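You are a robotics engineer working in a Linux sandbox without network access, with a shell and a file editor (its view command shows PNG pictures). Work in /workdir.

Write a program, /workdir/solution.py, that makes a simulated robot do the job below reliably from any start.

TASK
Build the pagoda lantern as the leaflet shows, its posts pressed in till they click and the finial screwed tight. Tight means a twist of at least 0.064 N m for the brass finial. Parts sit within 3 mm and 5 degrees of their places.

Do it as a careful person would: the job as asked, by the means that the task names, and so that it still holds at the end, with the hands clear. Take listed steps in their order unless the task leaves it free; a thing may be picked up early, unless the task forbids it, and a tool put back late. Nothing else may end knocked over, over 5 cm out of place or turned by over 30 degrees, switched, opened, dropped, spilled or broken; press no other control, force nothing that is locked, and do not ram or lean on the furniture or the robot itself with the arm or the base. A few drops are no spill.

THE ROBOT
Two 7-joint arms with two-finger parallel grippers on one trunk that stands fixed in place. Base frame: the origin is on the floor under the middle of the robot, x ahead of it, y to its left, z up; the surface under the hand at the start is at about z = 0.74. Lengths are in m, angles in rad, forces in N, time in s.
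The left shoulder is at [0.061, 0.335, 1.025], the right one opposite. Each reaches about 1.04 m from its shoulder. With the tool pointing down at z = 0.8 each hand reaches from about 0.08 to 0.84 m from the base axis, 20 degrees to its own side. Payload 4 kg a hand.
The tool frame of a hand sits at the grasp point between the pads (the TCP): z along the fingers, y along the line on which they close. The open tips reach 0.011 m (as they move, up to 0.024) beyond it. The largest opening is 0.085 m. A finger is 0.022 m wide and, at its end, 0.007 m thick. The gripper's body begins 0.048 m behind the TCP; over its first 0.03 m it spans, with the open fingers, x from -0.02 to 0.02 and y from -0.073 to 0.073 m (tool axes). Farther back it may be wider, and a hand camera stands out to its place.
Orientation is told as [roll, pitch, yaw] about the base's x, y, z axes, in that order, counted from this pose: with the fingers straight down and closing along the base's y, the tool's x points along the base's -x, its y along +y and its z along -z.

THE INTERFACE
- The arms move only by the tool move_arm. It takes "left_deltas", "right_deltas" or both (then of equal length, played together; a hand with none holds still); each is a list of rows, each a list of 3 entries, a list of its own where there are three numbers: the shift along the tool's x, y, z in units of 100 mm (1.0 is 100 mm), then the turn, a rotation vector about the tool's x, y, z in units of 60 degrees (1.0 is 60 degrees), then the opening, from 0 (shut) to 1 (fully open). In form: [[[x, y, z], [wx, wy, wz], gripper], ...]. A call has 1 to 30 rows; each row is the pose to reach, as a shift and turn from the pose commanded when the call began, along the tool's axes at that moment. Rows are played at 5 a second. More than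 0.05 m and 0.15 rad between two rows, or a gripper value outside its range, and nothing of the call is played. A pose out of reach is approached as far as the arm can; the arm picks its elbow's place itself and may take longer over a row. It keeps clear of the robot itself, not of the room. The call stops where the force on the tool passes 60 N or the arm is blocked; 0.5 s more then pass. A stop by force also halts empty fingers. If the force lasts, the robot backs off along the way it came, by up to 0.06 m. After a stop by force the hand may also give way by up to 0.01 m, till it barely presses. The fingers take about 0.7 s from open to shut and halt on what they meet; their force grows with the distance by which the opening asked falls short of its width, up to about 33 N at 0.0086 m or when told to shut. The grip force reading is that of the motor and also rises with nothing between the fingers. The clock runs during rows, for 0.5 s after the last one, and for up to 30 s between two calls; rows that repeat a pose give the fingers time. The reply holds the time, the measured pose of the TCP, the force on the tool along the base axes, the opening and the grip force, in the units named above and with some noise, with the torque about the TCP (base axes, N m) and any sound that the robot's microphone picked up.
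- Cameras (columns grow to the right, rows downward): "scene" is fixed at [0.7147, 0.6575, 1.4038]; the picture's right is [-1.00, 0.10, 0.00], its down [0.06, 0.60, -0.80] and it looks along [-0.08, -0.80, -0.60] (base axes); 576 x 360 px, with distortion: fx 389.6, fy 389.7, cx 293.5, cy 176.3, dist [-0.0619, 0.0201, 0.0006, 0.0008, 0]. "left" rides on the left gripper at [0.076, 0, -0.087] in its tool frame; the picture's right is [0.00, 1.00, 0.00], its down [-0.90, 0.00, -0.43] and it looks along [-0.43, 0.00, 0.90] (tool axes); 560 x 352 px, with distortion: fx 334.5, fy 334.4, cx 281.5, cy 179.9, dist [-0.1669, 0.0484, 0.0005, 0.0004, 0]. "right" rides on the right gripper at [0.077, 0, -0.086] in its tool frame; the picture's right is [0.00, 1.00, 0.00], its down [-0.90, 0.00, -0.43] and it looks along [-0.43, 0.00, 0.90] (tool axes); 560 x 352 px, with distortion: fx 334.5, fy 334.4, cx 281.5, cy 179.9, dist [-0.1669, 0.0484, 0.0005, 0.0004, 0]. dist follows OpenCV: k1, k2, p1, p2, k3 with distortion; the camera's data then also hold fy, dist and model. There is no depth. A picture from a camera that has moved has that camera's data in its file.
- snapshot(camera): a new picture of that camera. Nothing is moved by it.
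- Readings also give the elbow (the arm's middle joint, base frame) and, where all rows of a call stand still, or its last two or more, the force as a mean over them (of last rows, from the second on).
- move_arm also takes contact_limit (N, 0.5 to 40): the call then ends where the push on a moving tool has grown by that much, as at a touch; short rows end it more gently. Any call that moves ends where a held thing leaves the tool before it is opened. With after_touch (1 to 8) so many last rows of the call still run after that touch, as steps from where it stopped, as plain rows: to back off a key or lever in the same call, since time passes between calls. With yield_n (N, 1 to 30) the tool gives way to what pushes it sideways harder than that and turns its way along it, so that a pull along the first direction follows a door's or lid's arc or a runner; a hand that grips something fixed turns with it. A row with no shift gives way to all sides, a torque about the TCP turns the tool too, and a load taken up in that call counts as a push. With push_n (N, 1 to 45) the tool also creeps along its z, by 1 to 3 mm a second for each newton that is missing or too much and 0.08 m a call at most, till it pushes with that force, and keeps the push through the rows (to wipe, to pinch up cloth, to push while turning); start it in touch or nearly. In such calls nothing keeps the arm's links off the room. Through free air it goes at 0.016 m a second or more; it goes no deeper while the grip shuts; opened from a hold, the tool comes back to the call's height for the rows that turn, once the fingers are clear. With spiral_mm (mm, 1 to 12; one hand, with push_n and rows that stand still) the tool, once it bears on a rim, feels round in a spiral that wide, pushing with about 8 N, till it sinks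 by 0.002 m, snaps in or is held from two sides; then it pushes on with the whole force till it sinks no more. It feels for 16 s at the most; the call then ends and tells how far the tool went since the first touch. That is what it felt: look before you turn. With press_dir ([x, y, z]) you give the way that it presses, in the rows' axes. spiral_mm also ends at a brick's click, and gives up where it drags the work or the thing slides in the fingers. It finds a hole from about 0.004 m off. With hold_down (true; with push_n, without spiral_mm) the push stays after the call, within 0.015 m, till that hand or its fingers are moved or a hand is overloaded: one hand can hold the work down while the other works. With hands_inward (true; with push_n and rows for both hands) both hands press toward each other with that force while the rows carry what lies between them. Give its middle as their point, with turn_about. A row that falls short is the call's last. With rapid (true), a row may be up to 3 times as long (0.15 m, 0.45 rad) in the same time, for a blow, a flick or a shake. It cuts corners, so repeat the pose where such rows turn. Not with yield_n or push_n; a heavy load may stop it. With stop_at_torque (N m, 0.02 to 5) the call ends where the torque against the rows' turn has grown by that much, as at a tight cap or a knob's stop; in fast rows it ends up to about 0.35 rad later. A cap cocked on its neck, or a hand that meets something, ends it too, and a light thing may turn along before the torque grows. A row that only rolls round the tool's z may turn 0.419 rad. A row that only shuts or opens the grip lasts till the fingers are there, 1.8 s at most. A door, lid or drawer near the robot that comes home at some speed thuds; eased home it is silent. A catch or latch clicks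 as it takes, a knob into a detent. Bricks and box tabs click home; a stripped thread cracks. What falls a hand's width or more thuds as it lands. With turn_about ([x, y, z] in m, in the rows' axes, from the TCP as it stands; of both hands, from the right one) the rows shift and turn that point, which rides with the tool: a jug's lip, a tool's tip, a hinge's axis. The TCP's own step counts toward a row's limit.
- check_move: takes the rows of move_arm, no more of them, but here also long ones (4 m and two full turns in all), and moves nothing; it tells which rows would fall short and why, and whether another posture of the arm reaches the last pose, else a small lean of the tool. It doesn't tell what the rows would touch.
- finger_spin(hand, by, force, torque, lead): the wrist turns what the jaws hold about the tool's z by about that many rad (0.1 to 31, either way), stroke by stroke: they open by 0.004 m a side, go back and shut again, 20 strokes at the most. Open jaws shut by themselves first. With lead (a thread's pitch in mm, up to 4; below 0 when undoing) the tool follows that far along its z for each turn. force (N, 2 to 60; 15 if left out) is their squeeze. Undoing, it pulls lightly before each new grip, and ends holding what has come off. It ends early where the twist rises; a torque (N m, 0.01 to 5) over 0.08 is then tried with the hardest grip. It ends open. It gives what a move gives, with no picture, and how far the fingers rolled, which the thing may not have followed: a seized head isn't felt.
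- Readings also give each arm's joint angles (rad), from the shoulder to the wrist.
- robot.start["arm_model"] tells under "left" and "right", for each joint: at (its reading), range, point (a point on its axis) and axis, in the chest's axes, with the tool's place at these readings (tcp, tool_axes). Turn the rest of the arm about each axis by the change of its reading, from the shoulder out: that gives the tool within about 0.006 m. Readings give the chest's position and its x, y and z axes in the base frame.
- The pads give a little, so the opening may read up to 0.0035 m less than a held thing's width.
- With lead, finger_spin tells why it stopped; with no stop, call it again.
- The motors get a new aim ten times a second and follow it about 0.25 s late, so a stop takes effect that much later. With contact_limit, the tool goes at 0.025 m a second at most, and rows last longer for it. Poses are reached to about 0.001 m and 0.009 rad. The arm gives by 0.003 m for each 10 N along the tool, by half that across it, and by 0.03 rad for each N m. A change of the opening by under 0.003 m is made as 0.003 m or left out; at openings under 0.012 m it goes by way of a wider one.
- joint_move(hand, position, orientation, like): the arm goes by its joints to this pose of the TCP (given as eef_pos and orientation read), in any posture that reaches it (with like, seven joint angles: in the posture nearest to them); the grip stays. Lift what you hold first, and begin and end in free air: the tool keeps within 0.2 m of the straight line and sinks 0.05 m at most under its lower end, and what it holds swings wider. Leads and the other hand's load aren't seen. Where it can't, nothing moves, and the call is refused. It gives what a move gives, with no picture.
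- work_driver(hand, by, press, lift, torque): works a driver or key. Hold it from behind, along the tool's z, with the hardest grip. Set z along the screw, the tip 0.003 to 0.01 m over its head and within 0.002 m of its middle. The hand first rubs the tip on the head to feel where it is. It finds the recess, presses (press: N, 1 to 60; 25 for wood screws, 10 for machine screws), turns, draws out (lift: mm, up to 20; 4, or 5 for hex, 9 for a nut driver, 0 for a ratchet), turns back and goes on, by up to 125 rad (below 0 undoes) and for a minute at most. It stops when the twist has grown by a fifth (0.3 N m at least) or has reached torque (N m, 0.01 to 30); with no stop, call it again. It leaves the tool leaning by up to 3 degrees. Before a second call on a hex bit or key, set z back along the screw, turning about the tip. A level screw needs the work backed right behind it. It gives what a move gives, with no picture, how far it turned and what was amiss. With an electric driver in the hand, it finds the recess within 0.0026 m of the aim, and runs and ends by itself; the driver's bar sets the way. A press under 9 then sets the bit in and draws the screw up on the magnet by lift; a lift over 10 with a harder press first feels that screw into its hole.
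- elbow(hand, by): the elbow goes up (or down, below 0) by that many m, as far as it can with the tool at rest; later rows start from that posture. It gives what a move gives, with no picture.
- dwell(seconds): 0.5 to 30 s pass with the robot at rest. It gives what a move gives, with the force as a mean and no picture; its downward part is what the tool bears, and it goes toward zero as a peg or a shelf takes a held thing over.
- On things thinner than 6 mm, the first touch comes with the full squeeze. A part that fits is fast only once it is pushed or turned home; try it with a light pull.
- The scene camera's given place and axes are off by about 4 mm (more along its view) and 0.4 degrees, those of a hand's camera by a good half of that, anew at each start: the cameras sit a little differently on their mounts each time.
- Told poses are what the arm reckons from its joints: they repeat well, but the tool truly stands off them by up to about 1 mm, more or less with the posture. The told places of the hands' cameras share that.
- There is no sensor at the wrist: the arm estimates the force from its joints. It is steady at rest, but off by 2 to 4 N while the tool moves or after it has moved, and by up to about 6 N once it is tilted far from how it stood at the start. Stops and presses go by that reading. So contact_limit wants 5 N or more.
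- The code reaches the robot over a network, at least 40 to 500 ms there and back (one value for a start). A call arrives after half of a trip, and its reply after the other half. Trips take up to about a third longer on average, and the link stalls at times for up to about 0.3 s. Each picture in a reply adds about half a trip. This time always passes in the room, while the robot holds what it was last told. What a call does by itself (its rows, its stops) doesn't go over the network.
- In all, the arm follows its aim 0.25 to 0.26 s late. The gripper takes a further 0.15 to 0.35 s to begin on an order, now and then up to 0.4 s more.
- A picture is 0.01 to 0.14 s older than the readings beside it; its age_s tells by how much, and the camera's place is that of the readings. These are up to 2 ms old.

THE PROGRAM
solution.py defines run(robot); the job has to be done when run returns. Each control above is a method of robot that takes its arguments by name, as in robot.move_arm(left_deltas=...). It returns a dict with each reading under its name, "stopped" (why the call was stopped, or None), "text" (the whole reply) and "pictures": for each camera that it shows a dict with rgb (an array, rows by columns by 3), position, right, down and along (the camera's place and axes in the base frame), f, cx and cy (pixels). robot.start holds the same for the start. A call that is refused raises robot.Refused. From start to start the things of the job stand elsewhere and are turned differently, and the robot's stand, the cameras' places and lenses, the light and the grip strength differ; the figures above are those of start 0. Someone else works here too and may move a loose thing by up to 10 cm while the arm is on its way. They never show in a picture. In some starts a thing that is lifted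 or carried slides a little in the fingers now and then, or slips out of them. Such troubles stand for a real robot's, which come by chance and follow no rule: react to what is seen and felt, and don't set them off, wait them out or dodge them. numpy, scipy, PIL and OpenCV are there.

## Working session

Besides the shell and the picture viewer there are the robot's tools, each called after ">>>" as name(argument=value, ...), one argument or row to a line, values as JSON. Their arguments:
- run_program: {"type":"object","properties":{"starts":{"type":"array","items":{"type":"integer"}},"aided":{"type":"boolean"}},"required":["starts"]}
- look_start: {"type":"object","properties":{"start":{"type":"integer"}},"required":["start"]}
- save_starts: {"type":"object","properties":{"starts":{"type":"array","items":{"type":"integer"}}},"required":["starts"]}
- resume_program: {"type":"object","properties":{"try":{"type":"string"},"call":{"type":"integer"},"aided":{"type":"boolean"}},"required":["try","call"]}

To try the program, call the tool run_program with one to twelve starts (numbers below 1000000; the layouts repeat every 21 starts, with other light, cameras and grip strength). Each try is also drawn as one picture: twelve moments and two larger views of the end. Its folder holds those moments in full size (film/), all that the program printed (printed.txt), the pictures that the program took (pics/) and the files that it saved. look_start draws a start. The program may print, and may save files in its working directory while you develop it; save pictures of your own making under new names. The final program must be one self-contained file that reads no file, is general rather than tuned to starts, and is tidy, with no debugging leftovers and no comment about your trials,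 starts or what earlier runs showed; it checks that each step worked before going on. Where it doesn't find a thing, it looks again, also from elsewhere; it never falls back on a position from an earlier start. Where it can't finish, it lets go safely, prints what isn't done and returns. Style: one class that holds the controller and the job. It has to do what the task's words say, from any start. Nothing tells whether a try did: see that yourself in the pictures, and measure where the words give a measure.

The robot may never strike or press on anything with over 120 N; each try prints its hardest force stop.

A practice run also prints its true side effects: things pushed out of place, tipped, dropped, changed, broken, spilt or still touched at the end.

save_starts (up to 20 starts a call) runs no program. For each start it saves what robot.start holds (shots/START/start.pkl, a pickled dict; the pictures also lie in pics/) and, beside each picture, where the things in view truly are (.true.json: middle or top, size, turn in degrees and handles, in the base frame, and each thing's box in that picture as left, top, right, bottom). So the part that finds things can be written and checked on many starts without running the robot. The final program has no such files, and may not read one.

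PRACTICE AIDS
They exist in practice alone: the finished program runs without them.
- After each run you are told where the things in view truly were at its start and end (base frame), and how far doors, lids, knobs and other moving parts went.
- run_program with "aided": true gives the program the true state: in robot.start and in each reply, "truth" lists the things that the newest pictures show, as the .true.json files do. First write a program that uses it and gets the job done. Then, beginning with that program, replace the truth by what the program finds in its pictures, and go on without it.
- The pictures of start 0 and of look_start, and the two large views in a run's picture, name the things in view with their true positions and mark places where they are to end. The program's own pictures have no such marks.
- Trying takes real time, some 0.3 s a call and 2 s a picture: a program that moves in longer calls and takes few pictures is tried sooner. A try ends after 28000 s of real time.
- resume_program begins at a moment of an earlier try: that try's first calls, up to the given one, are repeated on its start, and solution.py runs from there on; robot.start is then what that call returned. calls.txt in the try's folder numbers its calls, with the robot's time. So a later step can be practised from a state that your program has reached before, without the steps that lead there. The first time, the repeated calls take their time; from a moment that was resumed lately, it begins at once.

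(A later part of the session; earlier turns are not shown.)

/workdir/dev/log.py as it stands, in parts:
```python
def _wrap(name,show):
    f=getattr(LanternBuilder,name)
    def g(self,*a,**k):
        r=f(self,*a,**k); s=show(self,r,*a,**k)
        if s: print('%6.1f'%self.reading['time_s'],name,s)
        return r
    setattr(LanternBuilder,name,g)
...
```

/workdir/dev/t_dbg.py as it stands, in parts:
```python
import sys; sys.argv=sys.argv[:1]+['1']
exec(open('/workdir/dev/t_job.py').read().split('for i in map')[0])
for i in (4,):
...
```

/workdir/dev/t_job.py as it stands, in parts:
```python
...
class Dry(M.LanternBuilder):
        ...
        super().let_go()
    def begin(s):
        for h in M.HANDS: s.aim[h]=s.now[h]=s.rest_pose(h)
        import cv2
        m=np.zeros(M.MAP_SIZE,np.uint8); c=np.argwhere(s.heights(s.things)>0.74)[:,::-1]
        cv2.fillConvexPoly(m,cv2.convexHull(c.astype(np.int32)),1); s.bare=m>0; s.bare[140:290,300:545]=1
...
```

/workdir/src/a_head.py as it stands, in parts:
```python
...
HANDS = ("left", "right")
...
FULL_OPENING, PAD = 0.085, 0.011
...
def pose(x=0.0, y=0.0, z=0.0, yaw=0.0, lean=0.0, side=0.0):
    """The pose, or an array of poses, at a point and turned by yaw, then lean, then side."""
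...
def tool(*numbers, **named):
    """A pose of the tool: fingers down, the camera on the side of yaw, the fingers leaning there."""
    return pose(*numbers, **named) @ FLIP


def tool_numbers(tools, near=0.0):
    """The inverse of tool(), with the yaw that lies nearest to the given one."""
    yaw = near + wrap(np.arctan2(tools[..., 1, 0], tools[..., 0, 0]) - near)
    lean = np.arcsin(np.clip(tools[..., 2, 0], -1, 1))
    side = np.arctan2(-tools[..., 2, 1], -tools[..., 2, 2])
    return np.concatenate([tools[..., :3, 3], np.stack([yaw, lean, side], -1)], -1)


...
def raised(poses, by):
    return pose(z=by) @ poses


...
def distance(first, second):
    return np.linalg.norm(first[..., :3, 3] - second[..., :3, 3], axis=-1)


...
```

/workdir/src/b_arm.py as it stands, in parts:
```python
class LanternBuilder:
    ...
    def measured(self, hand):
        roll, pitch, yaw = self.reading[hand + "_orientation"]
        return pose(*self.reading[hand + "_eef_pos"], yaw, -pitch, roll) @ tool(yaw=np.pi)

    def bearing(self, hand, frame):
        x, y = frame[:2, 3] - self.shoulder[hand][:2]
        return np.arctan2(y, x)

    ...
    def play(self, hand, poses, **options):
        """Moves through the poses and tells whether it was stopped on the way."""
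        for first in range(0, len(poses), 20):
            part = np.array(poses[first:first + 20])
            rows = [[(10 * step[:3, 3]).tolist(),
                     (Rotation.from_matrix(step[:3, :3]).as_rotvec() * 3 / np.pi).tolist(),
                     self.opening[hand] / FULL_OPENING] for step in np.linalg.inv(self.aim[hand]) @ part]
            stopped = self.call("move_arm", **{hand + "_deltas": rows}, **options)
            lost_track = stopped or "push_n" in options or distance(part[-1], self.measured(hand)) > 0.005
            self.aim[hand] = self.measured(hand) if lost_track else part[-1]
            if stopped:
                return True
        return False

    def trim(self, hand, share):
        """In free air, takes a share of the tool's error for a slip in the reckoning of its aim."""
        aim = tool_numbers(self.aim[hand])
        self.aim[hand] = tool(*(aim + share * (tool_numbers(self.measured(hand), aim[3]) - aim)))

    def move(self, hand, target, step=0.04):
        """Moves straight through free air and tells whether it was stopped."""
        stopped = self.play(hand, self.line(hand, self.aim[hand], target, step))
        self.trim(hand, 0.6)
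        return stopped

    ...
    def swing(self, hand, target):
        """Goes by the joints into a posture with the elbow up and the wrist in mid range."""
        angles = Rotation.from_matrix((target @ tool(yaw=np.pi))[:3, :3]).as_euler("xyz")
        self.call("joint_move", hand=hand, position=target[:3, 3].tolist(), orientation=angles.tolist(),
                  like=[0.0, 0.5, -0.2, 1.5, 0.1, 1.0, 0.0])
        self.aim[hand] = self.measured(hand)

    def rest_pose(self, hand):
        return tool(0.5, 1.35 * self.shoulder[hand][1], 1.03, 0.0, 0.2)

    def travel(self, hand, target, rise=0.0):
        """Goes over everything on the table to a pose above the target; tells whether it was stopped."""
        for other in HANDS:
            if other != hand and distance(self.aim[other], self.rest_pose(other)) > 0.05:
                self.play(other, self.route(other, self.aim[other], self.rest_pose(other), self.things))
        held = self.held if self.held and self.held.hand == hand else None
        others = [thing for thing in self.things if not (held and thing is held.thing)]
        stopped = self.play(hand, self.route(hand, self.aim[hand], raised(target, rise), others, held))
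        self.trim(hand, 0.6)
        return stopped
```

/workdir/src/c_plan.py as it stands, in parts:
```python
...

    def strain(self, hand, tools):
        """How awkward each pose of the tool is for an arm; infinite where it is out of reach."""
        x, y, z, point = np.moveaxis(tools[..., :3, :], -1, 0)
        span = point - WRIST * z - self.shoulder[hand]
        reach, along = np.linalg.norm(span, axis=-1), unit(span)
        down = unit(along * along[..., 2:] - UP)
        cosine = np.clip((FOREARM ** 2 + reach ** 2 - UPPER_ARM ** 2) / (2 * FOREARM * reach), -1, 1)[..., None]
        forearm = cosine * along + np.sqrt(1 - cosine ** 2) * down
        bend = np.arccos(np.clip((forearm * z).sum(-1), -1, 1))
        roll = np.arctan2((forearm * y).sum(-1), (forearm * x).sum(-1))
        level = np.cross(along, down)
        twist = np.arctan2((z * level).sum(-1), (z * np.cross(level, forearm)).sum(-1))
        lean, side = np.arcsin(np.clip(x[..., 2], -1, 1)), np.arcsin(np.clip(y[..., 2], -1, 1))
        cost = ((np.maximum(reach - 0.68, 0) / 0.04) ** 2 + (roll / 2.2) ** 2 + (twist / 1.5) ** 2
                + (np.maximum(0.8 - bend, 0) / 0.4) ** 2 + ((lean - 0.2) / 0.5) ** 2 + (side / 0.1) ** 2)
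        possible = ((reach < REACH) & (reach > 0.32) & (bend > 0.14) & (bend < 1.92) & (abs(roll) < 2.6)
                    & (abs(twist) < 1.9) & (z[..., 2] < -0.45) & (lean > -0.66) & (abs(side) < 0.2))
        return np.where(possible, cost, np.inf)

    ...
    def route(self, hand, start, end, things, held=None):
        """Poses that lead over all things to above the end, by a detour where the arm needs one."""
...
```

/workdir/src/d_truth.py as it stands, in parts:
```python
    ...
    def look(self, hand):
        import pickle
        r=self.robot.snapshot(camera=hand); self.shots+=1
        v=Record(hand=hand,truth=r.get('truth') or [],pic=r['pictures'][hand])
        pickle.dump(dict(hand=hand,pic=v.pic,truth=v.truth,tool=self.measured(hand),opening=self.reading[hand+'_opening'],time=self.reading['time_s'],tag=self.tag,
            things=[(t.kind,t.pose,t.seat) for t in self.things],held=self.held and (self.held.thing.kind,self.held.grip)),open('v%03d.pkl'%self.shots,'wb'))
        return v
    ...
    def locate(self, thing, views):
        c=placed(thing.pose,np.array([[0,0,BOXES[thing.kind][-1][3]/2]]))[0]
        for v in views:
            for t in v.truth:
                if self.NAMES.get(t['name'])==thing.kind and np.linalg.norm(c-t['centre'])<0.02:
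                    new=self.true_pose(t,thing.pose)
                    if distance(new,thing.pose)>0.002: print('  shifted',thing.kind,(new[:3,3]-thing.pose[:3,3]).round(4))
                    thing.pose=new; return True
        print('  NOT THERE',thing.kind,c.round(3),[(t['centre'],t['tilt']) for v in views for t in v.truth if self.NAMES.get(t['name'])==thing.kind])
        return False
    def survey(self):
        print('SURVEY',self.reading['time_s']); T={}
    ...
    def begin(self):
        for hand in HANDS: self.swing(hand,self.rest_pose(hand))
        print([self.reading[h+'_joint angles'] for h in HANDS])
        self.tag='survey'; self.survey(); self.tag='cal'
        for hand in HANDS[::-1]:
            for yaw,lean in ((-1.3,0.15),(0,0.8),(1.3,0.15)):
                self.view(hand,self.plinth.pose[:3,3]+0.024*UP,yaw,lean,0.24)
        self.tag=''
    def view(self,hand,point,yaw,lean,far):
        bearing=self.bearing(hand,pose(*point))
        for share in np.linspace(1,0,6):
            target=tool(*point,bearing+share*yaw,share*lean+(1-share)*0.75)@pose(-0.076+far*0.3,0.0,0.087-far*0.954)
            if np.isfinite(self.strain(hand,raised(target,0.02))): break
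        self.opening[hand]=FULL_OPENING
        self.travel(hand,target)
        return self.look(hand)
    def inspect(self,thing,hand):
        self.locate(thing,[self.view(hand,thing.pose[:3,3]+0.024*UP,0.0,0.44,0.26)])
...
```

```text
 164.1 call move_arm ['the right tool went since the first touch: [0.0056, -0.0048, -0.0058]']
 164.1 push 12 F [-1.3, 4.2, 7.2]
 164.1 feel_in short 9.2
 175.5 push 15 F [-1.1, 0.1, 0.9]
 177.3 push 25 F [0.3, -0.9, 2.0]
 179.1 push 35 F [-7.7, -2.7, 23.3]
 180.8 push 45 F [-14.6, -6.0, 44.6]
 183.9 press height -92.3 []
  inhand gripped post [-0.1  0.2 -0.4] tilt 0 
 192.4 take post right True cost 0.2 [0.587, -0.245, 0.862, 0.017, 0.1, -0.0] op 0.0160 q [0.873, 1.229, 1.639, 1.606, 1.847, -1.552, -2.37]
 196.9 call move_arm ['right hand out of reach, approached as far as the arm can: row 16 (row 16: joint 6, 7 at its end (1 is at the shoulder); short by 0.014 m and 0.0 rad)']
Traceback (most recent call last):
  File "solution.py", line 838, in run
    LanternBuilder(robot).build()
    ~~~~~~~~~~~~~~~~~~~~~~~~~~~^^
  File "solution.py", line 831, in build
    fit()
    ~~~^^
  File "solution.py", line 725, in fit_post
    seat = self.fetch("post")
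  File "solution.py", line 666, in fetch
    if self.take(plan) and self.carry(goals[plan.goal]):
                           ~~~~~~~~~~^^^^^^^^^^^^^^^^^^
  File "solution.py", line 609, in carry
    stopped = self.travel(self.held.hand, goal @ self.held.grip)
  File "solution.py", line 248, in travel
    stopped = self.play(hand, self.route(hand, self.aim[hand], raised(target, rise), others, held))
  File "solution.py", line 199, in play
    stopped = self.call("move_arm", **{hand + "_deltas": rows}, **options)
  File "solution.py", line 844, in g
    r=f(self,*a,**k); s=show(self,r,*a,**k)
  File "solution.py", line 172, in call
    self.reading = getattr(self.robot, control)(**arguments)
                   ~~~~~~~~~~~~~~~~~~~~~~~~~~~~^^^^^^^^^^^^^
Refused: row 1 steps farther than a row can; nothing moved

start 12: the program crashed; ended at 167 s after 92 calls; force stops 0; side effects: none; picture: runs/017_start12/film.png
truly, at the start (base frame, m): lantern plinth middle [0.651, 0.014, 0.756], turned -175.0 degrees; fretwork pane middle [0.645, 0.305, 0.793], turned -7.0 degrees; fretwork pane middle [0.639, 0.256, 0.793], turned -7.0 degrees; fretwork pane middle [0.633, 0.206, 0.793], turned -7.0 degrees; fretwork pane middle [0.627, 0.157, 0.793], turned -7.0 degrees; pink votive middle [0.785, 0.021, 0.77], turned -6.0 degrees; pagoda roof middle [0.836, -0.179, 0.784], turned -88.0 degrees; grooved post middle [0.611, -0.136, 0.808], turned -69.0 degrees; grooved post middle [0.633, -0.192, 0.808], turned -69.0 degrees; grooved post middle [0.689, -0.17, 0.808], turned -69.0 degrees; grooved post middle [0.667, -0.114, 0.808], turned -69.0 degrees; brass finial middle [0.693, -0.285, 0.754], turned -83.0 degrees; pane block middle [0.636, 0.231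, 0.753], turned -97.0 degrees; post block middle [0.65, -0.153, 0.751], turned -69.0 degrees; drip pan middle [0.66, -0.388, 0.765], turned -90.0 degrees
truly, at the end (base frame, m): lantern plinth middle [0.651, 0.014, 0.756], turned -175.0 degrees; fretwork pane middle [0.645, 0.305, 0.793], turned -7.0 degrees; fretwork pane middle [0.639, 0.256, 0.793], turned -7.0 degrees; fretwork pane middle [0.633, 0.206, 0.793], turned -7.0 degrees; fretwork pane middle [0.627, 0.157, 0.793], turned -7.0 degrees; pink votive middle [0.785, 0.021, 0.77], turned -6.0 degrees; pagoda roof middle [0.836, -0.179, 0.784], turned -88.0 degrees; grooved post middle [0.596, 0.06, 0.812], turned -86.0 degrees; grooved post middle [0.633, -0.192, 0.808], turned -68.0 degrees; grooved post middle [0.605, -0.04, 0.811], turned -85.0 degrees; grooved post middle [0.705, -0.032, 0.811], turned -85.0 degrees; brass finial middle [0.693, -0.285, 0.754], turned -83.0 degrees; pane block middle [0.636, 0.231, 0.753], turned -97.0 degrees; post block middle [0.65, -0.153, 0.751], turned -68.0 degrees
 [-0.1, 0.3, 1.2]
 128.5 feel_in short 0.9
 140.0 push 15 F [1.1, 0.3, 15.3]
 141.9 call move_arm ['heard: snap']
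 141.9 push 25 F [-3.2, 1.3, 25.7]
 143.2 press height -1.7 ['heard: snap']
  inhand gripped post [0.  0.2 0.5] tilt 0 
 151.1 take post right True cost 0.1 [0.609, -0.137, 0.862, 0.367, 0.2, -0.0] op 0.0160 q [0.988, 1.049, 1.34, 1.545, 1.957, -1.246, -2.293]
  inhand above post [-0.2  0.2  0.1] tilt 1 
  inhand lined post [-0.   0.5 -0.4] tilt 1 
 162.4 lower short 0.6 [0.594, 0.059, 0.866, 0.096, 0.213, 0.0] q [1.192, 1.421, 1.833, 1.166, 1.59, -1.658, -3.051]
 165.4 call move_arm ['right hand out of reach, approached as far as the arm can: row 3 (row 3: joint 7 at its end (1 is at the shoulder); short by 0.016 m and 0.0 rad)']
 166.6 call move_arm ['right hand out of reach, approached as far as the arm can: row 1 (row 1: joint 7 at its end (1 is at the shoulder); short by 0.004 m and 0.0 rad)']
Traceback (most recent call last):
  File "solution.py", line 838, in run
    LanternBuilder(robot).build()
    ~~~~~~~~~~~~~~~~~~~~~~~~~~~^^
  File "solution.py", line 831, in build
    fit()
    ~~~^^
  File "solution.py", line 733, in fit_post
    self.press(post, (15, 25, 35, 45))
    ~~~~~~~~~~^^^^^^^^^^^^^^^^^^^^^^^^
  File "solution.py", line 844, in g
    r=f(self,*a,**k); s=show(self,r,*a,**k)
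  File "solution.py", line 678, in press
    self.travel(hand, target, 0.016)
    ~~~~~~~~~~~^^^^^^^^^^^^^^^^^^^^^
  File "solution.py", line 245, in travel
    self.play(other, self.route(other, self.aim[other], self.rest_pose(other), self.things))
    ~~~~~~~~~^^^^^^^^^^^^^^^^^^^^^^^^^^^^^^^^^^^^^^^^^^^^^^^^^^^^^^^^^^^^^^^^^^^^^^^^^^^^^^^
  File "solution.py", line 199, in play
    stopped = self.call("move_arm", **{hand + "_deltas": rows}, **options)
  File "solution.py", line 844, in g
    r=f(self,*a,**k); s=show(self,r,*a,**k)
  File "solution.py", line 172, in call
    self.reading = getattr(self.robot, control)(**arguments)
                   ~~~~~~~~~~~~~~~~~~~~~~~~~~~~^^^^^^^^^^^^^
Refused: row 1 steps farther than a row can; nothing moved
```

```bash
cd /workdir; for s in 0 1 2 3 5 6 7 8 9 10 11 12; do echo "== $s"; grep -E "SLID|left the tool|NOT THERE|shifted|thud" runs/017_start$s/printed.txt | grep -v "finial.*tilt 8" | cut -c1-150| head -8; grep -E "take .* right" runs/017_start$s/printed.txt | head -1 | cut -c1-170; done
```

```text
== 0
  86.0 take post right True cost 0.0 [0.683, -0.263, 0.862, 0.14, 0.2, -0.0] op 0.0160 q [0.576, 0.937, 0.965, 1.351, 2.246, -1.08, -2.513]
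== 1
  shifted plinth [-0.001 -0.002  0.   ]
 277.4 call move_arm ['heard: thud, thud']
  NOT THERE votive [0.756 0.002 0.77 ] [([0.8, -0.023, 0.77], 0)]
 109.8 take post right True cost 0.1 [0.614, -0.116, 0.862, 0.436, 0.2, -0.0] op 0.0161 q [0.92, 0.929, 1.082, 1.487, 2.155, -1.096, -2.379]
== 2
  inhand gripped pane [  4.3 -33.4  18.2] tilt 0 SLID
  inhand gripped pane [-3.8 37.4 -0.1] tilt 0 SLID
  inhand gripped pane [-3.1 29.5  0.1] tilt 0 SLID
  inhand gripped pane [-2.9 25.5  1. ] tilt 0 SLID
  inhand gripped pane [-2.9 21.1  0. ] tilt 0 SLID
  inhand gripped pane [-1.5 15.8 -0.1] tilt 0 SLID
  inhand gripped pane [-1.2 11.8 -0.1] tilt 0 SLID
  inhand gripped pane [-0.8  8.3 -0.1] tilt 0 SLID
  90.5 take finial right True cost 22.1 [0.812, -0.003, 0.769, 0.576, 0.716, 0.0] op 0.0269 q [0.623, 1.189, 0.604, 1.157, 1.614, -0.545, -1.876]
== 3
== 5
  shifted pane [0.0003 0.0001 0.0062]
  inhand gripped pane [-0.1 -0.1 -6.3] tilt 0 SLID
  inhand above pane [-0.3 -0.2 -6.4] tilt 0 SLID
  inhand lined pane [ 0.4  0.9 -6.2] tilt 0 SLID
  85.5 take post right True cost 0.1 [0.653, -0.197, 0.862, -0.175, 0.2, -0.0] op 0.0160 q [0.778, 0.935, 1.028, 1.412, 2.293, -1.051, -2.979]
== 6
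== 7
 117.0 take post right True cost 0.1 [0.595, -0.164, 0.862, 0.052, 0.2, -0.0] op 0.0159 q [0.855, 0.791, 0.906, 1.618, 2.374, -0.887, -2.798]
== 8
  inhand lined finial [ 0.2  0.1 -0.6] tilt 24 SLID
  inhand above post [-1.2  0.2 -3.1] tilt 0 SLID
  92.7 take plinth right True cost 0.0 [0.709, -0.024, 0.788, 0.698, 0.2, -0.0] op 0.0500 q [0.62, 1.121, 0.555, 0.923, 2.492, -1.047, -2.548]
== 9
  shifted finial [-0.0046 -0.0007  0.0002]
  inhand lined finial [ 1.  -0.3 -0.3] tilt 2 SLID
  shifted plinth [ 0.001 -0.003  0.   ]
 120.3 take post right True cost 0.1 [0.606, -0.139, 0.862, 0.332, 0.2, -0.0] op 0.0161 q [0.953, 0.953, 1.189, 1.559, 2.077, -1.121, -2.374]
== 10
 208.1 call move_arm ['stopped in row 8 (right hand): the held thing left the tool; the commanded pose is now the measured one']
 105.9 take post right True cost 0.1 [0.636, -0.278, 0.862, 0.105, 0.2, -0.0] op 0.0160 q [0.682, 0.92, 1.126, 1.555, 2.126, -1.082, -2.381]
== 11
  85.5 take post right True cost 0.1 [0.645, -0.245, 0.862, 0.017, 0.2, -0.0] op 0.0160 q [0.716, 0.923, 1.077, 1.497, 2.189, -1.063, -2.597]
== 12
  89.6 take post right True cost 0.0 [0.665, -0.115, 0.862, 0.367, 0.2, -0.0] op 0.0160 q [0.787, 0.956, 0.951, 1.292, 2.251, -1.096, -2.552]
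```

```bash
cd /workdir; python3 - <<'E'
s=open('src/b_arm.py').read()
s=s.replace('''            lost_track = stopped or "push_n" in options or distance(part[-1], self.measured(hand)) > 0.005
            self.aim[hand] = self.measured(hand) if lost_track else part[-1]
            if stopped:
''','''            stopped = stopped or "out of reach" in self.reading["text"]
            self.aim[hand] = self.measured(hand) if stopped or "push_n" in options else part[-1]
            if stopped:
''')
s=s[:s.index('    def travel(')]+'''    def twisted(self, hand):
        """Whether the elbow has drifted far out or the wrist has turned over."""
        angles = self.reading[hand + "_joint angles"]
        return abs(angles[2]) > 1.45 or abs(angles[4]) > 1.9 or angles[5] < -0.05

    def unwind(self, hand):
        height = self.rest_pose(hand)[2, 3] + 0.1
        self.move(hand, raised(self.aim[hand], height - self.aim[hand][2, 3]))
        self.swing(hand, raised(self.rest_pose(hand), 0.1))

    def travel(self, hand, target, rise=0.0):
        """Goes over everything on the table to a pose above the target; tells whether it was stopped."""
        for other in HANDS:
            if other != hand and distance(self.aim[other], self.rest_pose(other)) > 0.05:
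                self.play(other, self.route(other, self.aim[other], self.rest_pose(other), self.things))
        held = self.held if self.held and self.held.hand == hand else None
        others = [thing for thing in self.things if not (held and thing is held.thing)]
        for _ in range(2):
            if self.twisted(hand):
                self.unwind(hand)
            stopped = self.play(hand, self.route(hand, self.aim[hand], raised(target, rise), others, held))
            self.trim(hand, 0.6)
            if not self.twisted(hand):
                break
        return stopped

'''
open('src/b_arm.py','w').write(s)
s=open('src/c_plan.py').read()
s=s.replace("def strain(self, hand, tools):","def strain(self, hand, tools, least_bend=0.2):").replace("(bend > 0.14)","(bend > least_bend)")
open('src/c_plan.py','w').write(s)
s=open('src/d_truth.py').read()
a=s.index("    def view("); b=s.index("    def inspect")
s=s[:a]+'''    def view(self,hand,point,yaw,lean,far):
        yaws,leans=(a.ravel() for a in np.meshgrid(np.arange(-13,14)/10,np.arange(-4,18)/20))
        targets=tool(*point,self.bearing(hand,pose(*point))+yaws,leans)@pose(-0.076+far*0.3,0.0,0.087-far*0.954)
        cost=0.1*self.strain(hand,raised(targets,0.02),0.55)+(yaws-yaw)**2+4*(leans-lean)**2
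        self.opening[hand]=FULL_OPENING
        self.travel(hand,targets[cost.argmin()])
        return self.look(hand)
'''+s[b:]
s=s.replace("((-1.3,0.15),(0,0.8),(1.3,0.15))","((-1.3,0.25),(0,0.7),(0,-0.1),(1.3,0.25))")
open('src/d_truth.py','w').write(s)
s=open('dev/log.py').read()
s='''

_log=open('log.txt','w',buffering=1); _print=print
def print(*a):
    _print(*a,file=_log)
    if str(a[0]).startswith(('Not','Done')): _print(*a)
'''+s.lstrip('\n')+'''
_wrap('unwind',lambda s,r,h:'%s q %s'%(h,s.reading[h+'_joint angles']))
_q=open('q.txt','w',buffering=1)
def _cq(s,r,control,**k):
    h=k.get('hand') or ('left' if 'left_deltas' in k else 'right')
    _print(h,s.reading['time_s'],*s.reading[h+'_joint angles'],*tool_numbers(s.measured(h)).round(4),file=_q)
_wrap('call',_cq)
'''
open('dev/log.py','w').write(s)
s=open('dev/t_job.py').read()
s=s.replace("        return False\n    def measured","        s.reading={'text':'','left_joint angles':[0.5]*7,'right_joint angles':[0.5]*7}\n        return False\n    def measured").replace("    def begin(s):","    def twisted(s,h): return False\n    def begin(s):")
open('dev/t_job.py','w').write(s)
E
grep -h "out of reach" runs/017_start*/printed.txt | cut -c1-120 | sed 's/^ *[0-9.]* //' | cut -c1-70 | sort | uniq -c; time python3 dev/t_job.py
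```

```text
    104 call move_arm ['right hand out of reach, approached as far as the arm 
0 posR:0.0 posR:0.1 posR:0.1 posR:0.5 votL:3.1 panL:1.1 panL:1.3 panL:1.3 panR:3.3 rooR:0.2 finR:10.9 finR:0.1 | moved 0mm 0.00 rows 1836 4s
1 finL:12.6 posR:0.1 posR:0.1 posL:0.1 posR:0.2 votL:4.1 votL:0.2 panL:0.2 panL:0.2 panL:0.3 panL:0.5 rooR:0.3 finL:8.9 finR:0.0 | moved 0mm 0.00 rows 2073 8s
2 finL:20.6 posR:0.1 posR:0.1 posR:0.2 posL:0.3 votL:0.2 panL:1.2 panR:1.3 panL:1.3 panL:2.5 rooR:0.2 finL:9.3 finL:0.1 | moved 0mm 0.00 rows 1979 6s
3 finR:13.8 posR:0.1 posR:0.1 posR:0.2 posR:0.5 votL:0.4 panL:1.1 panL:1.2 panL:1.4 panL:1.4 rooR:0.3 finL:2.6 | moved 0mm 0.00 rows 1866 6s
4 pliL:0.0 posL:0.5 posL:1.1 posL:1.2 posL:2.5 votL:1.7 panL:0.2 panL:0.3 panL:1.9 panL:2.3 rooL:0.5 finR:9.4 finL:0.2 | moved 1mm 0.45 rows 1886 7s
5 posR:0.1 posR:0.1 posL:0.3 posR:0.7 votL:0.7 panL:1.2 panL:1.3 panL:1.9 panL:5.5 panL:2.9 rooR:0.4 finR:9.0 finL:0.2 | moved 0mm 0.00 rows 1895 4s
6 finR:12.1 posL:0.1 posL:0.1 posL:0.2 posR:0.3 votL:0.4 panL:0.1 panL:0.1 panL:0.5 panL:0.5 rooR:0.7 finR:1.5 | moved 0mm 0.00 rows 1865 6s
7 finL:15.5 posR:0.1 posL:0.2 posR:0.2 posL:0.4 votL:0.1 panL:1.1 panL:1.2 panL:1.3 panL:2.2 rooR:0.5 finL:9.1 finL:0.0 | moved 0mm 0.00 rows 1990 4s
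8 pliR:0.0 finR:9.7 posR:0.2 posR:0.5 posR:0.6 posR:2.4 votL:5.3 votL:2.1 panL:1.3 panR:1.5 panL:1.6 panR:3.2 rooR:0.6 finL:0.6 | moved 1mm -0.30 rows 2127 8s
9 posL:0.1 posR:0.1 posR:0.2 posR:0.2 votL:0.1 panL:1.1 panL:1.2 panL:1.4 panL:1.5 rooR:0.3 finL:13.0 finL:9.1 finL:0.0 | moved 0mm 0.00 rows 1867 5s
10 finL:11.6 posR:0.1 posR:0.2 posR:0.2 posL:0.6 votL:0.2 panL:0.1 panL:0.1 panL:0.5 panR:0.6 rooR:0.2 finL:0.2 | moved 0mm 0.00 rows 1961 7s
11 posR:0.1 posR:0.1 posR:0.2 posL:0.6 votL:3.9 votR:0.2 panL:0.1 panL:0.1 panL:0.4 panL:0.7 rooR:0.6 finL:13.3 finL:0.0 | moved 0mm 0.00 rows 1929 3s
12 posR:0.0 posR:0.1 posR:0.1 posR:0.5 votL:4.8 votL:0.2 panL:1.1 panL:1.2 panL:1.3 panL:1.9 rooR:0.5 finR:8.9 finL:0.0 | moved 0mm 0.00 rows 1908 3s
13 finL:12.6 posR:0.1 posR:0.1 posR:0.1 posR:0.2 votL:3.3 panL:0.2 panR:0.2 panL:0.3 panR:0.5 rooR:0.1 finL:0.2 | moved 0mm 0.00 rows 2024 8s
14 pliL:0.0 finL:9.0 posR:0.1 posL:0.2 posR:0.3 posL:1.0 votL:3.7 panL:1.2 panL:1.2 panL:1.8 panL:2.0 rooR:0.7 finL:0.1 | moved 15mm 0.45 rows 1933 8s
15 finL:11.1 posR:0.1 posL:0.1 posL:0.2 posL:0.3 votL:0.1 panL:0.1 panL:0.2 panL:0.4 panL:0.7 rooR:0.8 finL:0.0 | moved 0mm 0.00 rows 1838 6s
16 finR:14.4 posR:0.1 posR:0.1 posR:0.2 posR:0.2 votL:4.7 votR:0.2 panL:0.2 panR:0.2 panL:0.3 panR:0.6 rooR:0.1 finL:9.6 finR:0.0 | moved 0mm 0.00 rows 2209 7s
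17 finR:24.5 posR:0.1 posL:0.1 posR:0.2 posR:0.2 votL:0.2 panL:0.1 panL:0.2 panL:0.3 panR:0.9 rooR:0.1 finL:11.4 finL:0.1 | moved 0mm 0.00 rows 1985 6s
18 finL:15.0 posR:0.1 posR:0.1 posR:0.1 posR:0.2 votL:3.0 panR:1.1 panL:1.2 panL:1.3 panL:1.5 rooR:0.0 finL:9.1 finL:0.1 | moved 0mm 0.00 rows 2059 7s
19 pliL:0.0 posR:0.1 posL:0.1 posL:0.3 posL:0.3 votL:6.1 votL:0.5 panL:1.1 panL:1.1 panL:1.3 panL:1.4 rooR:0.9 finR:9.1 finL:0.1 | moved 44mm 0.45 rows 1907 8s
real	2m1.453s
user	1m58.752s
sys	0m2.623s
```

```bash
cd /workdir; cat src/{a_head,b_arm,c_plan,d_truth}.py /tmp/e_job_data.py dev/log.py > solution.py; python3 -c "import solution"; rm -f log.txt q.txt
```

```text
(no output)
```

>>> run_program(
  starts=[0,1,2,3,6,7,8,9,10,11],
  aided=true,
)

```text
start 0: the program ran to its end; ended at 423 s after 254 calls; force stops 0; side effects: none; picture: runs/018_start0/film.png
truly, at the start (base frame, m): lantern plinth middle [0.663, -0.011, 0.756], turned -179.0 degrees; fretwork pane middle [0.623, 0.248, 0.793], turned 0.0 degrees; fretwork pane middle [0.623, 0.198, 0.793], turned 0.0 degrees; fretwork pane middle [0.624, 0.148, 0.793], turned 0.0 degrees; fretwork pane middle [0.624, 0.098, 0.793], turned 0.0 degrees; pink votive middle [0.832, 0.041, 0.77], turned 165.0 degrees; pagoda roof middle [0.82, -0.215, 0.784], turned -90.0 degrees; grooved post middle [0.627, -0.272, 0.808], turned -82.0 degrees; grooved post middle [0.636, -0.331, 0.808], turned -82.0 degrees; grooved post middle [0.695, -0.323, 0.808], turned -82.0 degrees; grooved post middle [0.686, -0.263, 0.808], turned -82.0 degrees; brass finial middle [0.641, -0.173, 0.754], turned 152.0 degrees; drip pan middle [0.66, -0.438, 0.765], turned -90.0 degrees; post block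 middle [0.661, -0.297, 0.751], turned -82.0 degrees; pane block middle [0.623, 0.173, 0.753], turned -90.0 degrees; drip pan middle [0.66, -0.525, 0.765], turned -90.0 degrees
truly, at the end (base frame, m): lantern plinth middle [0.663, -0.011, 0.756], turned -179.0 degrees; fretwork pane middle [0.613, -0.012, 0.811], turned -89.0 degrees; fretwork pane middle [0.664, -0.06, 0.811], turned 1.0 degrees; fretwork pane middle [0.662, 0.039, 0.811], turned 1.0 degrees; fretwork pane middle [0.713, -0.01, 0.811], turned 91.0 degrees; pink votive middle [0.664, -0.011, 0.794], turned 152.0 degrees; pagoda roof middle [0.664, -0.01, 0.904], turned -89.0 degrees; grooved post middle [0.712, 0.04, 0.811], turned -89.0 degrees; grooved post middle [0.612, 0.038, 0.811], turned -89.0 degrees; grooved post middle [0.614, -0.062, 0.811], turned -89.0 degrees; grooved post middle [0.714, -0.06, 0.811], turned -89.0 degrees; brass finial middle [0.664, -0.01, 0.965], turned -90.0 degrees; drip pan middle [0.66, -0.438, 0.765], turned -90.0 degrees; drip pan middle [0.66, -0.525, 0.765], turned -90.0 degrees; drip pan middle [0.66, -0.612, 0.765], turned -90.0 degrees; drip pan middle [0.738, -0.481, 0.765], turned -90.0 degrees

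start 1: the program ran to its end; ended at 485 s after 277 calls; force stops 0; side effects: none; picture: runs/018_start1/film.png
truly, at the start (base frame, m): lantern plinth middle [0.616, 0.011, 0.756], turned -88.0 degrees; fretwork pane middle [0.569, 0.318, 0.793], turned 2.0 degrees; fretwork pane middle [0.571, 0.268, 0.793], turned 2.0 degrees; fretwork pane middle [0.573, 0.218, 0.793], turned 2.0 degrees; fretwork pane middle [0.575, 0.168, 0.793], turned 2.0 degrees; pink votive middle [0.756, 0.002, 0.77], turned 48.0 degrees; pagoda roof middle [0.788, -0.195, 0.784], turned -101.0 degrees; grooved post middle [0.562, -0.141, 0.808], turned -65.0 degrees; grooved post middle [0.587, -0.195, 0.808], turned -65.0 degrees; grooved post middle [0.642, -0.169, 0.808], turned -65.0 degrees; grooved post middle [0.616, -0.115, 0.808], turned -65.0 degrees; brass finial middle [0.68, 0.157, 0.754], turned 174.0 degrees; pane block middle [0.572, 0.243, 0.753], turned -88.0 degrees; post block middle [0.602, -0.155, 0.751], turned -65.0 degrees; drip pan middle [0.61, -0.388, 0.765], turned -90.0 degrees; drip pan middle [0.61, -0.475, 0.765], turned -90.0 degrees
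truly, at the end (base frame, m): lantern plinth middle [0.616, 0.011, 0.756], turned -88.0 degrees; pagoda roof middle [0.616, 0.01, 0.904], turned -88.0 degrees; brass finial middle [0.616, 0.01, 0.965], turned 82.0 degrees; drip pan middle [0.61, -0.475, 0.765], turned -90.0 degrees; drip pan middle [0.61, -0.388, 0.765], turned -90.0 degrees; drip pan middle [0.61, -0.562, 0.765], turned -90.0 degrees; drip pan middle [0.688, -0.431, 0.765], turned -90.0 degrees; drip pan middle [0.688, -0.519, 0.765], turned -90.0 degrees; peg board middle [0.7, -0.475, 0.753], turned -90.0 degrees; pane block middle [0.572, 0.243, 0.753], turned -88.0 degrees; plain brass cup middle [0.785, -0.415, 0.771], turned -90.0 degrees; plain brass cup middle [0.785, -0.355, 0.771], turned -90.0 degrees; post block middle [0.601, -0.155, 0.751], turned -64.0 degrees

start 2: the program ran to its end; ended at 527 s after 284 calls; force stops 0; side effects: none; picture: runs/018_start2/film.png
truly, at the start (base frame, m): lantern plinth middle [0.655, -0.021, 0.756], turned -84.0 degrees; fretwork pane middle [0.625, 0.258, 0.793], turned 6.0 degrees; fretwork pane middle [0.63, 0.208, 0.793], turned 6.0 degrees; fretwork pane middle [0.636, 0.159, 0.793], turned 6.0 degrees; fretwork pane middle [0.641, 0.109, 0.793], turned 6.0 degrees; pink votive middle [0.743, 0.214, 0.77], turned 68.0 degrees; pagoda roof middle [0.817, -0.225, 0.784], turned -78.0 degrees; grooved post middle [0.618, -0.154, 0.808], turned -105.0 degrees; grooved post middle [0.602, -0.212, 0.808], turned -105.0 degrees; grooved post middle [0.66, -0.228, 0.808], turned -105.0 degrees; grooved post middle [0.676, -0.17, 0.808], turned -105.0 degrees; brass finial middle [0.817, 0.001, 0.754], turned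 -147.0 degrees; pane block middle [0.633, 0.184, 0.753], turned -84.0 degrees; post block middle [0.639, -0.191, 0.751], turned -105.0 degrees; drip pan middle [0.66, -0.438, 0.765], turned -90.0 degrees; drip pan middle [0.66, -0.525, 0.765], turned -90.0 degrees
truly, at the end (base frame, m): lantern plinth middle [0.654, -0.025, 0.756], turned -85.0 degrees; fretwork pane middle [0.65, 0.024, 0.811], turned 5.0 degrees; pink votive middle [0.654, -0.026, 0.794], turned 65.0 degrees; pagoda roof middle [0.655, -0.025, 0.904], turned -85.0 degrees; grooved post middle [0.7, 0.029, 0.811], turned -84.0 degrees; grooved post middle [0.601, 0.021, 0.811], turned -86.0 degrees; brass finial middle [0.655, -0.025, 0.965], turned 85.0 degrees; drip pan middle [0.66, -0.438, 0.765], turned -90.0 degrees; drip pan middle [0.66, -0.525, 0.765], turned -90.0 degrees; drip pan middle [0.66, -0.612, 0.765], turned -90.0 degrees; drip pan middle [0.738, -0.481, 0.765], turned -90.0 degrees; drip pan middle [0.738, -0.569, 0.765], turned -90.0 degrees; peg board middle [0.75, -0.525, 0.753], turned -90.0 degrees; post block middle [0.638, -0.192, 0.751], turned -105.0 degrees; pane block middle [0.633, 0.183, 0.753], turned -84.0 degrees; plain brass cup middle [0.835, -0.465, 0.771], turned -90.0 degrees

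start 3: the program ran to its end; ended at 682 s after 341 calls; force stops 0; side effects: none; picture: runs/018_start3/film.png
truly, at the start (base frame, m): lantern plinth middle [0.613, 0.019, 0.756], turned -92.0 degrees; fretwork pane middle [0.619, 0.293, 0.793], turned -1.0 degrees; fretwork pane middle [0.619, 0.243, 0.793], turned -1.0 degrees; fretwork pane middle [0.618, 0.193, 0.793], turned -1.0 degrees; fretwork pane middle [0.618, 0.143, 0.793], turned -1.0 degrees; pink votive middle [0.751, 0.138, 0.77], turned 112.0 degrees; pagoda roof middle [0.784, -0.181, 0.784], turned -96.0 degrees; grooved post middle [0.554, -0.209, 0.808], turned -72.0 degrees; grooved post middle [0.573, -0.266, 0.808], turned -72.0 degrees; grooved post middle [0.63, -0.247, 0.808], turned -72.0 degrees; grooved post middle [0.611, -0.19, 0.808], turned -72.0 degrees; brass finial middle [0.739, -0.04, 0.754], turned 71.0 degrees; pane block middle [0.618, 0.218, 0.753], turned -91.0 degrees; post block middle [0.592, -0.228, 0.751], turned -72.0 degrees; drip pan middle [0.61, -0.388, 0.765], turned -90.0 degrees; drip pan middle [0.61, -0.475, 0.765], turned -90.0 degrees
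truly, at the end (base frame, m): lantern plinth middle [0.613, 0.019, 0.756], turned -92.0 degrees; fretwork pane middle [0.612, -0.032, 0.811], turned -2.0 degrees; pink votive middle [0.614, 0.018, 0.794], turned 118.0 degrees; pagoda roof middle [0.613, 0.019, 0.904], turned -92.0 degrees; brass finial middle [0.747, -0.051, 0.754], turned -161.0 degrees; drip pan middle [0.61, -0.475, 0.765], turned -90.0 degrees; drip pan middle [0.61, -0.388, 0.765], turned -90.0 degrees; drip pan middle [0.61, -0.562, 0.765], turned -90.0 degrees; drip pan middle [0.688, -0.431, 0.765], turned -90.0 degrees; drip pan middle [0.688, -0.519, 0.765], turned -90.0 degrees; peg board middle [0.7, -0.476, 0.753], turned -90.0 degrees; post block middle [0.591, -0.227, 0.751], turned -72.0 degrees; pane block middle [0.618, 0.218, 0.753], turned -91.0 degrees; plain brass cup middle [0.785, -0.415, 0.771], turned -90.0 degrees; plain brass cup middle [0.785, -0.355, 0.771], turned -90.0 degrees
Not finished: the hands can't bring the finial to its place

start 6: the program ran to its end; ended at 436 s after 249 calls; force stops 0; side effects: none; picture: runs/018_start6/film.png
truly, at the start (base frame, m): lantern plinth middle [0.632, 0.127, 0.756], turned -93.0 degrees; fretwork pane middle [0.589, 0.402, 0.793], turned 1.0 degrees; fretwork pane middle [0.59, 0.352, 0.793], turned 1.0 degrees; fretwork pane middle [0.591, 0.302, 0.793], turned 1.0 degrees; fretwork pane middle [0.592, 0.252, 0.793], turned 1.0 degrees; pink votive middle [0.779, 0.292, 0.77], turned -7.0 degrees; pagoda roof middle [0.775, -0.102, 0.784], turned -86.0 degrees; grooved post middle [0.573, -0.097, 0.808], turned -103.0 degrees; grooved post middle [0.56, -0.155, 0.808], turned -103.0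 degrees; grooved post middle [0.618, -0.169, 0.808], turned -103.0 degrees; grooved post middle [0.632, -0.111, 0.808], turned -103.0 degrees; brass finial middle [0.515, 0.198, 0.754], turned 123.0 degrees; pane block middle [0.59, 0.327, 0.753], turned -89.0 degrees; post block middle [0.596, -0.133, 0.751], turned -103.0 degrees; drip pan middle [0.61, -0.288, 0.765], turned -90.0 degrees; drip pan middle [0.61, -0.375, 0.765], turned -90.0 degrees
truly, at the end (base frame, m): lantern plinth middle [0.634, 0.127, 0.756], turned -93.0 degrees; fretwork pane middle [0.631, 0.076, 0.811], turned -3.0 degrees; pagoda roof middle [0.634, 0.127, 0.904], turned -93.0 degrees; grooved post middle [0.681, 0.074, 0.811], turned -93.0 degrees; grooved post middle [0.581, 0.08, 0.811], turned -93.0 degrees; brass finial middle [0.634, 0.127, 0.965], turned 176.0 degrees; drip pan middle [0.61, -0.462, 0.765], turned -90.0 degrees; drip pan middle [0.61, -0.375, 0.765], turned -90.0 degrees; pane block middle [0.59, 0.327, 0.753], turned -89.0 degrees; drip pan middle [0.688, -0.419, 0.765], turned -90.0 degrees; drip pan middle [0.61, -0.288, 0.765], turned -90.0 degrees; drip pan middle [0.688, -0.331, 0.765], turned -90.0 degrees; peg board middle [0.7, -0.375, 0.753], turned -90.0 degrees; candelabra foot middle [0.745, -0.67, 0.834], turned -90.0 degrees; plain brass cup middle [0.785, -0.255, 0.771], turned -90.0 degrees; post block middle [0.595, -0.133, 0.751], turned -103.0 degrees

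start 7: the program ran to its end; ended at 501 s after 266 calls; force stops 0; side effects: none; picture: runs/018_start7/film.png
truly, at the start (base frame, m): lantern plinth middle [0.676, 0.069, 0.756], turned -84.0 degrees; fretwork pane middle [0.613, 0.348, 0.793], turned -8.0 degrees; fretwork pane middle [0.606, 0.298, 0.793], turned -8.0 degrees; fretwork pane middle [0.599, 0.249, 0.793], turned -8.0 degrees; fretwork pane middle [0.592, 0.199, 0.793], turned -8.0 degrees; pink votive middle [0.717, 0.296, 0.77], turned 146.0 degrees; pagoda roof middle [0.743, -0.141, 0.784], turned -78.0 degrees; grooved post middle [0.538, -0.167, 0.808], turned -87.0 degrees; grooved post middle [0.541, -0.227, 0.808], turned -87.0 degrees; grooved post middle [0.601, -0.224, 0.808], turned -87.0 degrees; grooved post middle [0.598, -0.164, 0.808], turned -87.0 degrees; brass finial middle [0.79, 0.242, 0.754], turned -110.0 degrees; post block middle [0.569, -0.196, 0.751], turned -87.0 degrees; drip pan middle [0.61, -0.338, 0.765], turned -90.0 degrees; drip pan middle [0.61, -0.425, 0.765], turned -90.0 degrees; drip pan middle [0.688, -0.381, 0.765], turned -90.0 degrees
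truly, at the end (base frame, m): lantern plinth middle [0.677, 0.068, 0.756], turned -84.0 degrees; fretwork pane middle [0.672, 0.118, 0.811], turned 6.0 degrees; pagoda roof middle [0.677, 0.068, 0.904], turned -84.0 degrees; grooved post middle [0.721, 0.123, 0.811], turned 7.0 degrees; grooved post middle [0.622, 0.112, 0.811], turned -83.0 degrees; brass finial middle [0.677, 0.068, 0.965], turned 117.0 degrees; drip pan middle [0.61, -0.425, 0.765], turned -90.0 degrees; drip pan middle [0.61, -0.512, 0.765], turned -90.0 degrees; drip pan middle [0.61, -0.338, 0.765], turned -90.0 degrees; drip pan middle [0.688, -0.469, 0.765], turned -90.0 degrees; drip pan middle [0.688, -0.381, 0.765], turned -90.0 degrees; pane block middle [0.603, 0.274, 0.753], turned -98.0 degrees; peg board middle [0.7, -0.425, 0.753], turned -90.0 degrees; post block middle [0.569, -0.195, 0.751], turned -88.0 degrees; plain brass cup middle [0.785, -0.425, 0.771], turned -90.0 degrees; plain brass cup middle [0.785, -0.485, 0.771], turned -90.0 degrees

start 8: the program ran to its end; ended at 580 s after 300 calls; force stops 0; side effects: none; picture: runs/018_start8/film.png
truly, at the start (base frame, m): lantern plinth middle [0.71, -0.023, 0.756], turned 85.0 degrees; fretwork pane middle [0.597, 0.264, 0.793], turned 3.0 degrees; fretwork pane middle [0.6, 0.214, 0.793], turned 3.0 degrees; fretwork pane middle [0.603, 0.164, 0.793], turned 3.0 degrees; fretwork pane middle [0.605, 0.114, 0.793], turned 3.0 degrees; pink votive middle [0.805, 0.119, 0.77], turned -171.0 degrees; pagoda roof middle [0.768, -0.224, 0.784], turned -92.0 degrees; grooved post middle [0.572, -0.252, 0.808], turned -97.0 degrees; grooved post middle [0.565, -0.311, 0.808], turned -97.0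 degrees; grooved post middle [0.624, -0.318, 0.808], turned -97.0 degrees; grooved post middle [0.631, -0.259, 0.808], turned -97.0 degrees; brass finial middle [0.592, -0.179, 0.754], turned -99.0 degrees; pane block middle [0.601, 0.189, 0.753], turned -87.0 degrees; post block middle [0.598, -0.285, 0.751], turned -97.0 degrees; drip pan middle [0.61, -0.438, 0.765], turned -90.0 degrees; drip pan middle [0.61, -0.525, 0.765], turned -90.0 degrees
truly, at the end (base frame, m): pagoda roof middle [0.71, -0.024, 0.904], turned -110.0 degrees; brass finial middle [0.71, -0.024, 0.965], turned 102.0 degrees; drip pan middle [0.61, -0.438, 0.765], turned -90.0 degrees; drip pan middle [0.61, -0.525, 0.765], turned -90.0 degrees; drip pan middle [0.688, -0.481, 0.765], turned -90.0 degrees; drip pan middle [0.61, -0.612, 0.765], turned -90.0 degrees; post block middle [0.597, -0.285, 0.751], turned -97.0 degrees; drip pan middle [0.688, -0.569, 0.765], turned -90.0 degrees; peg board middle [0.7, -0.525, 0.753], turned -90.0 degrees; plain brass cup middle [0.785, -0.405, 0.771], turned -90.0 degrees; pane block middle [0.601, 0.189, 0.753], turned -87.0 degrees

start 9: the program ran to its end; ended at 506 s after 280 calls; force stops 0; side effects: none; picture: runs/018_start9/film.png
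truly, at the start (base frame, m): lantern plinth middle [0.59, 0.001, 0.756], turned -8.0 degrees; fretwork pane middle [0.593, 0.363, 0.793], turned -3.0 degrees; fretwork pane middle [0.591, 0.313, 0.793], turned -3.0 degrees; fretwork pane middle [0.588, 0.263, 0.793], turned -3.0 degrees; fretwork pane middle [0.585, 0.213, 0.793], turned -3.0 degrees; pink votive middle [0.697, 0.153, 0.77], turned -145.0 degrees; pagoda roof middle [0.786, -0.157, 0.784], turned -87.0 degrees; grooved post middle [0.553, -0.157, 0.808], turned -71.0 degrees; grooved post middle [0.572, -0.214, 0.808], turned -71.0 degrees; grooved post middle [0.628, -0.195, 0.808], turned -71.0 degrees; grooved post middle [0.609, -0.138, 0.808], turned -71.0 degrees; brass finial middle [0.772, 0.145, 0.754], turned 129.0 degrees; pane block middle [0.589, 0.288, 0.753], turned -93.0 degrees; post block middle [0.591, -0.176, 0.751], turned -71.0 degrees; drip pan middle [0.61, -0.338, 0.765], turned -90.0 degrees; drip pan middle [0.61, -0.425, 0.765], turned -90.0 degrees
truly, at the end (base frame, m): lantern plinth middle [0.589, -0.001, 0.756], turned -8.0 degrees; pagoda roof middle [0.59, -0.001, 0.904], turned -99.0 degrees; brass finial middle [0.59, -0.001, 0.965], turned 169.0 degrees; drip pan middle [0.61, -0.425, 0.765], turned -90.0 degrees; drip pan middle [0.61, -0.512, 0.765], turned -90.0 degrees; drip pan middle [0.61, -0.338, 0.765], turned -90.0 degrees; drip pan middle [0.688, -0.469, 0.765], turned -90.0 degrees; drip pan middle [0.688, -0.381, 0.765], turned -90.0 degrees; pane block middle [0.59, 0.288, 0.753], turned -93.0 degrees; peg board middle [0.7, -0.425, 0.753], turned -90.0 degrees; plain brass cup middle [0.785, -0.425, 0.771], turned -90.0 degrees; plain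 brass cup middle [0.785, -0.485, 0.771], turned -90.0 degrees; plain brass cup middle [0.785, -0.365, 0.771], turned -90.0 degrees; post block middle [0.59, -0.177, 0.751], turned -72.0 degrees; plain brass cup middle [0.785, -0.305, 0.771], turned -90.0 degrees

start 10: the program ran to its end; ended at 339 s after 171 calls; force stops 0; side effects: none; picture: runs/018_start10/film.png
truly, at the start (base frame, m): lantern plinth middle [0.645, -0.032, 0.756], turned -104.0 degrees; fretwork pane middle [0.597, 0.253, 0.793], turned 0.0 degrees; fretwork pane middle [0.597, 0.203, 0.793], turned 0.0 degrees; fretwork pane middle [0.597, 0.153, 0.793], turned 0.0 degrees; fretwork pane middle [0.597, 0.103, 0.793], turned 0.0 degrees; pink votive middle [0.746, 0.145, 0.77], turned 173.0 degrees; pagoda roof middle [0.77, -0.215, 0.784], turned -90.0 degrees; grooved post middle [0.573, -0.224, 0.808], turned -84.0 degrees; grooved post middle [0.579, -0.284, 0.808], turned -84.0 degrees; grooved post middle [0.639, -0.278, 0.808], turned -84.0 degrees; grooved post middle [0.633, -0.219, 0.808], turned -84.0 degrees; brass finial middle [0.786, 0.05, 0.754], turned -43.0 degrees; post block middle [0.606, -0.251, 0.751], turned -84.0 degrees; drip pan middle [0.61, -0.438, 0.765], turned -90.0 degrees; pane block middle [0.597, 0.178, 0.753], turned -90.0 degrees; drip pan middle [0.61, -0.525, 0.765], turned -90.0 degrees
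truly, at the end (base frame, m): lantern plinth middle [0.646, -0.033, 0.756], turned -104.0 degrees; fretwork pane middle [0.597, 0.253, 0.793], turned 0.0 degrees; fretwork pane middle [0.597, 0.203, 0.793], turned 0.0 degrees; fretwork pane middle [0.597, 0.153, 0.793], turned 0.0 degrees; fretwork pane middle [0.597, 0.103, 0.793], turned 0.0 degrees; pink votive middle [0.723, 0.076, 0.77], turned 174.0 degrees; pagoda roof middle [0.77, -0.215, 0.784], turned -90.0 degrees; grooved post middle [0.786, -0.043, 0.748], turned -78.0 degrees; grooved post middle [0.586, -0.069, 0.811], turned -105.0 degrees; grooved post middle [0.683, -0.094, 0.811], turned -105.0 degrees; grooved post middle [0.61, 0.028, 0.811], turned -14.0 degrees; brass finial middle [0.763, 0.06, 0.754], turned 169.0 degrees; drip pan middle [0.61, -0.438, 0.765], turned -90.0 degrees; drip pan middle [0.61, -0.525, 0.765], turned -90.0 degrees; drip pan middle [0.688, -0.481, 0.765], turned -90.0 degrees; drip pan middle [0.61, -0.612, 0.765], turned -90.0 degrees
Not finished: TILTED {'name': 'grooved post', 'centre': [0.786, -0.043, 0.748], 'size': [0.016, 0.016, 0.117], 'yaw': -78.0, 'tilt': 90, 'foot_top_z': [0.74, 0.756]}

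start 11: the program ran to its end; ended at 520 s after 292 calls; force stops 0; side effects: none; picture: runs/018_start11/film.png
truly, at the start (base frame, m): lantern plinth middle [0.642, 0.024, 0.756], turned -91.0 degrees; fretwork pane middle [0.636, 0.293, 0.793], turned 7.0 degrees; fretwork pane middle [0.642, 0.244, 0.793], turned 7.0 degrees; fretwork pane middle [0.648, 0.194, 0.793], turned 7.0 degrees; fretwork pane middle [0.654, 0.144, 0.793], turned 7.0 degrees; pink votive middle [0.837, 0.073, 0.77], turned 19.0 degrees; pagoda roof middle [0.815, -0.126, 0.784], turned -93.0 degrees; grooved post middle [0.587, -0.186, 0.808], turned -89.0 degrees; grooved post middle [0.588, -0.246, 0.808], turned -89.0 degrees; grooved post middle [0.648, -0.245, 0.808], turned -89.0 degrees; grooved post middle [0.647, -0.185, 0.808], turned -89.0 degrees; brass finial middle [0.764, 0.174, 0.754], turned -116.0 degrees; drip pan middle [0.66, -0.388, 0.765], turned -90.0 degrees; post block middle [0.618, -0.215, 0.751], turned -89.0 degrees; pane block middle [0.645, 0.219, 0.753], turned -83.0 degrees; drip pan middle [0.66, -0.475, 0.765], turned -90.0 degrees
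truly, at the end (base frame, m): lantern plinth middle [0.642, 0.024, 0.756], turned -91.0 degrees; fretwork pane middle [0.641, -0.026, 0.811], turned -1.0 degrees; fretwork pane middle [0.643, 0.074, 0.811], turned -1.0 degrees; pink votive middle [0.642, 0.025, 0.794], turned -1.0 degrees; pagoda roof middle [0.642, 0.024, 0.904], turned -91.0 degrees; grooved post middle [0.693, 0.073, 0.811], turned -1.0 degrees; grooved post middle [0.593, 0.075, 0.811], turned -91.0 degrees; grooved post middle [0.691, -0.027, 0.811], turned -89.0 degrees; brass finial middle [0.642, 0.024, 0.965], turned -175.0 degrees; drip pan middle [0.66, -0.475, 0.765], turned -90.0 degrees; drip pan middle [0.66, -0.388, 0.765], turned -90.0 degrees; drip pan middle [0.66, -0.562, 0.765], turned -90.0 degrees; drip pan middle [0.738, -0.431, 0.765], turned -90.0 degrees; drip pan middle [0.738, -0.519, 0.765], turned -90.0 degrees; peg board middle [0.75, -0.475, 0.753], turned -90.0 degrees; post block middle [0.617, -0.215, 0.751], turned -89.0 degrees
```

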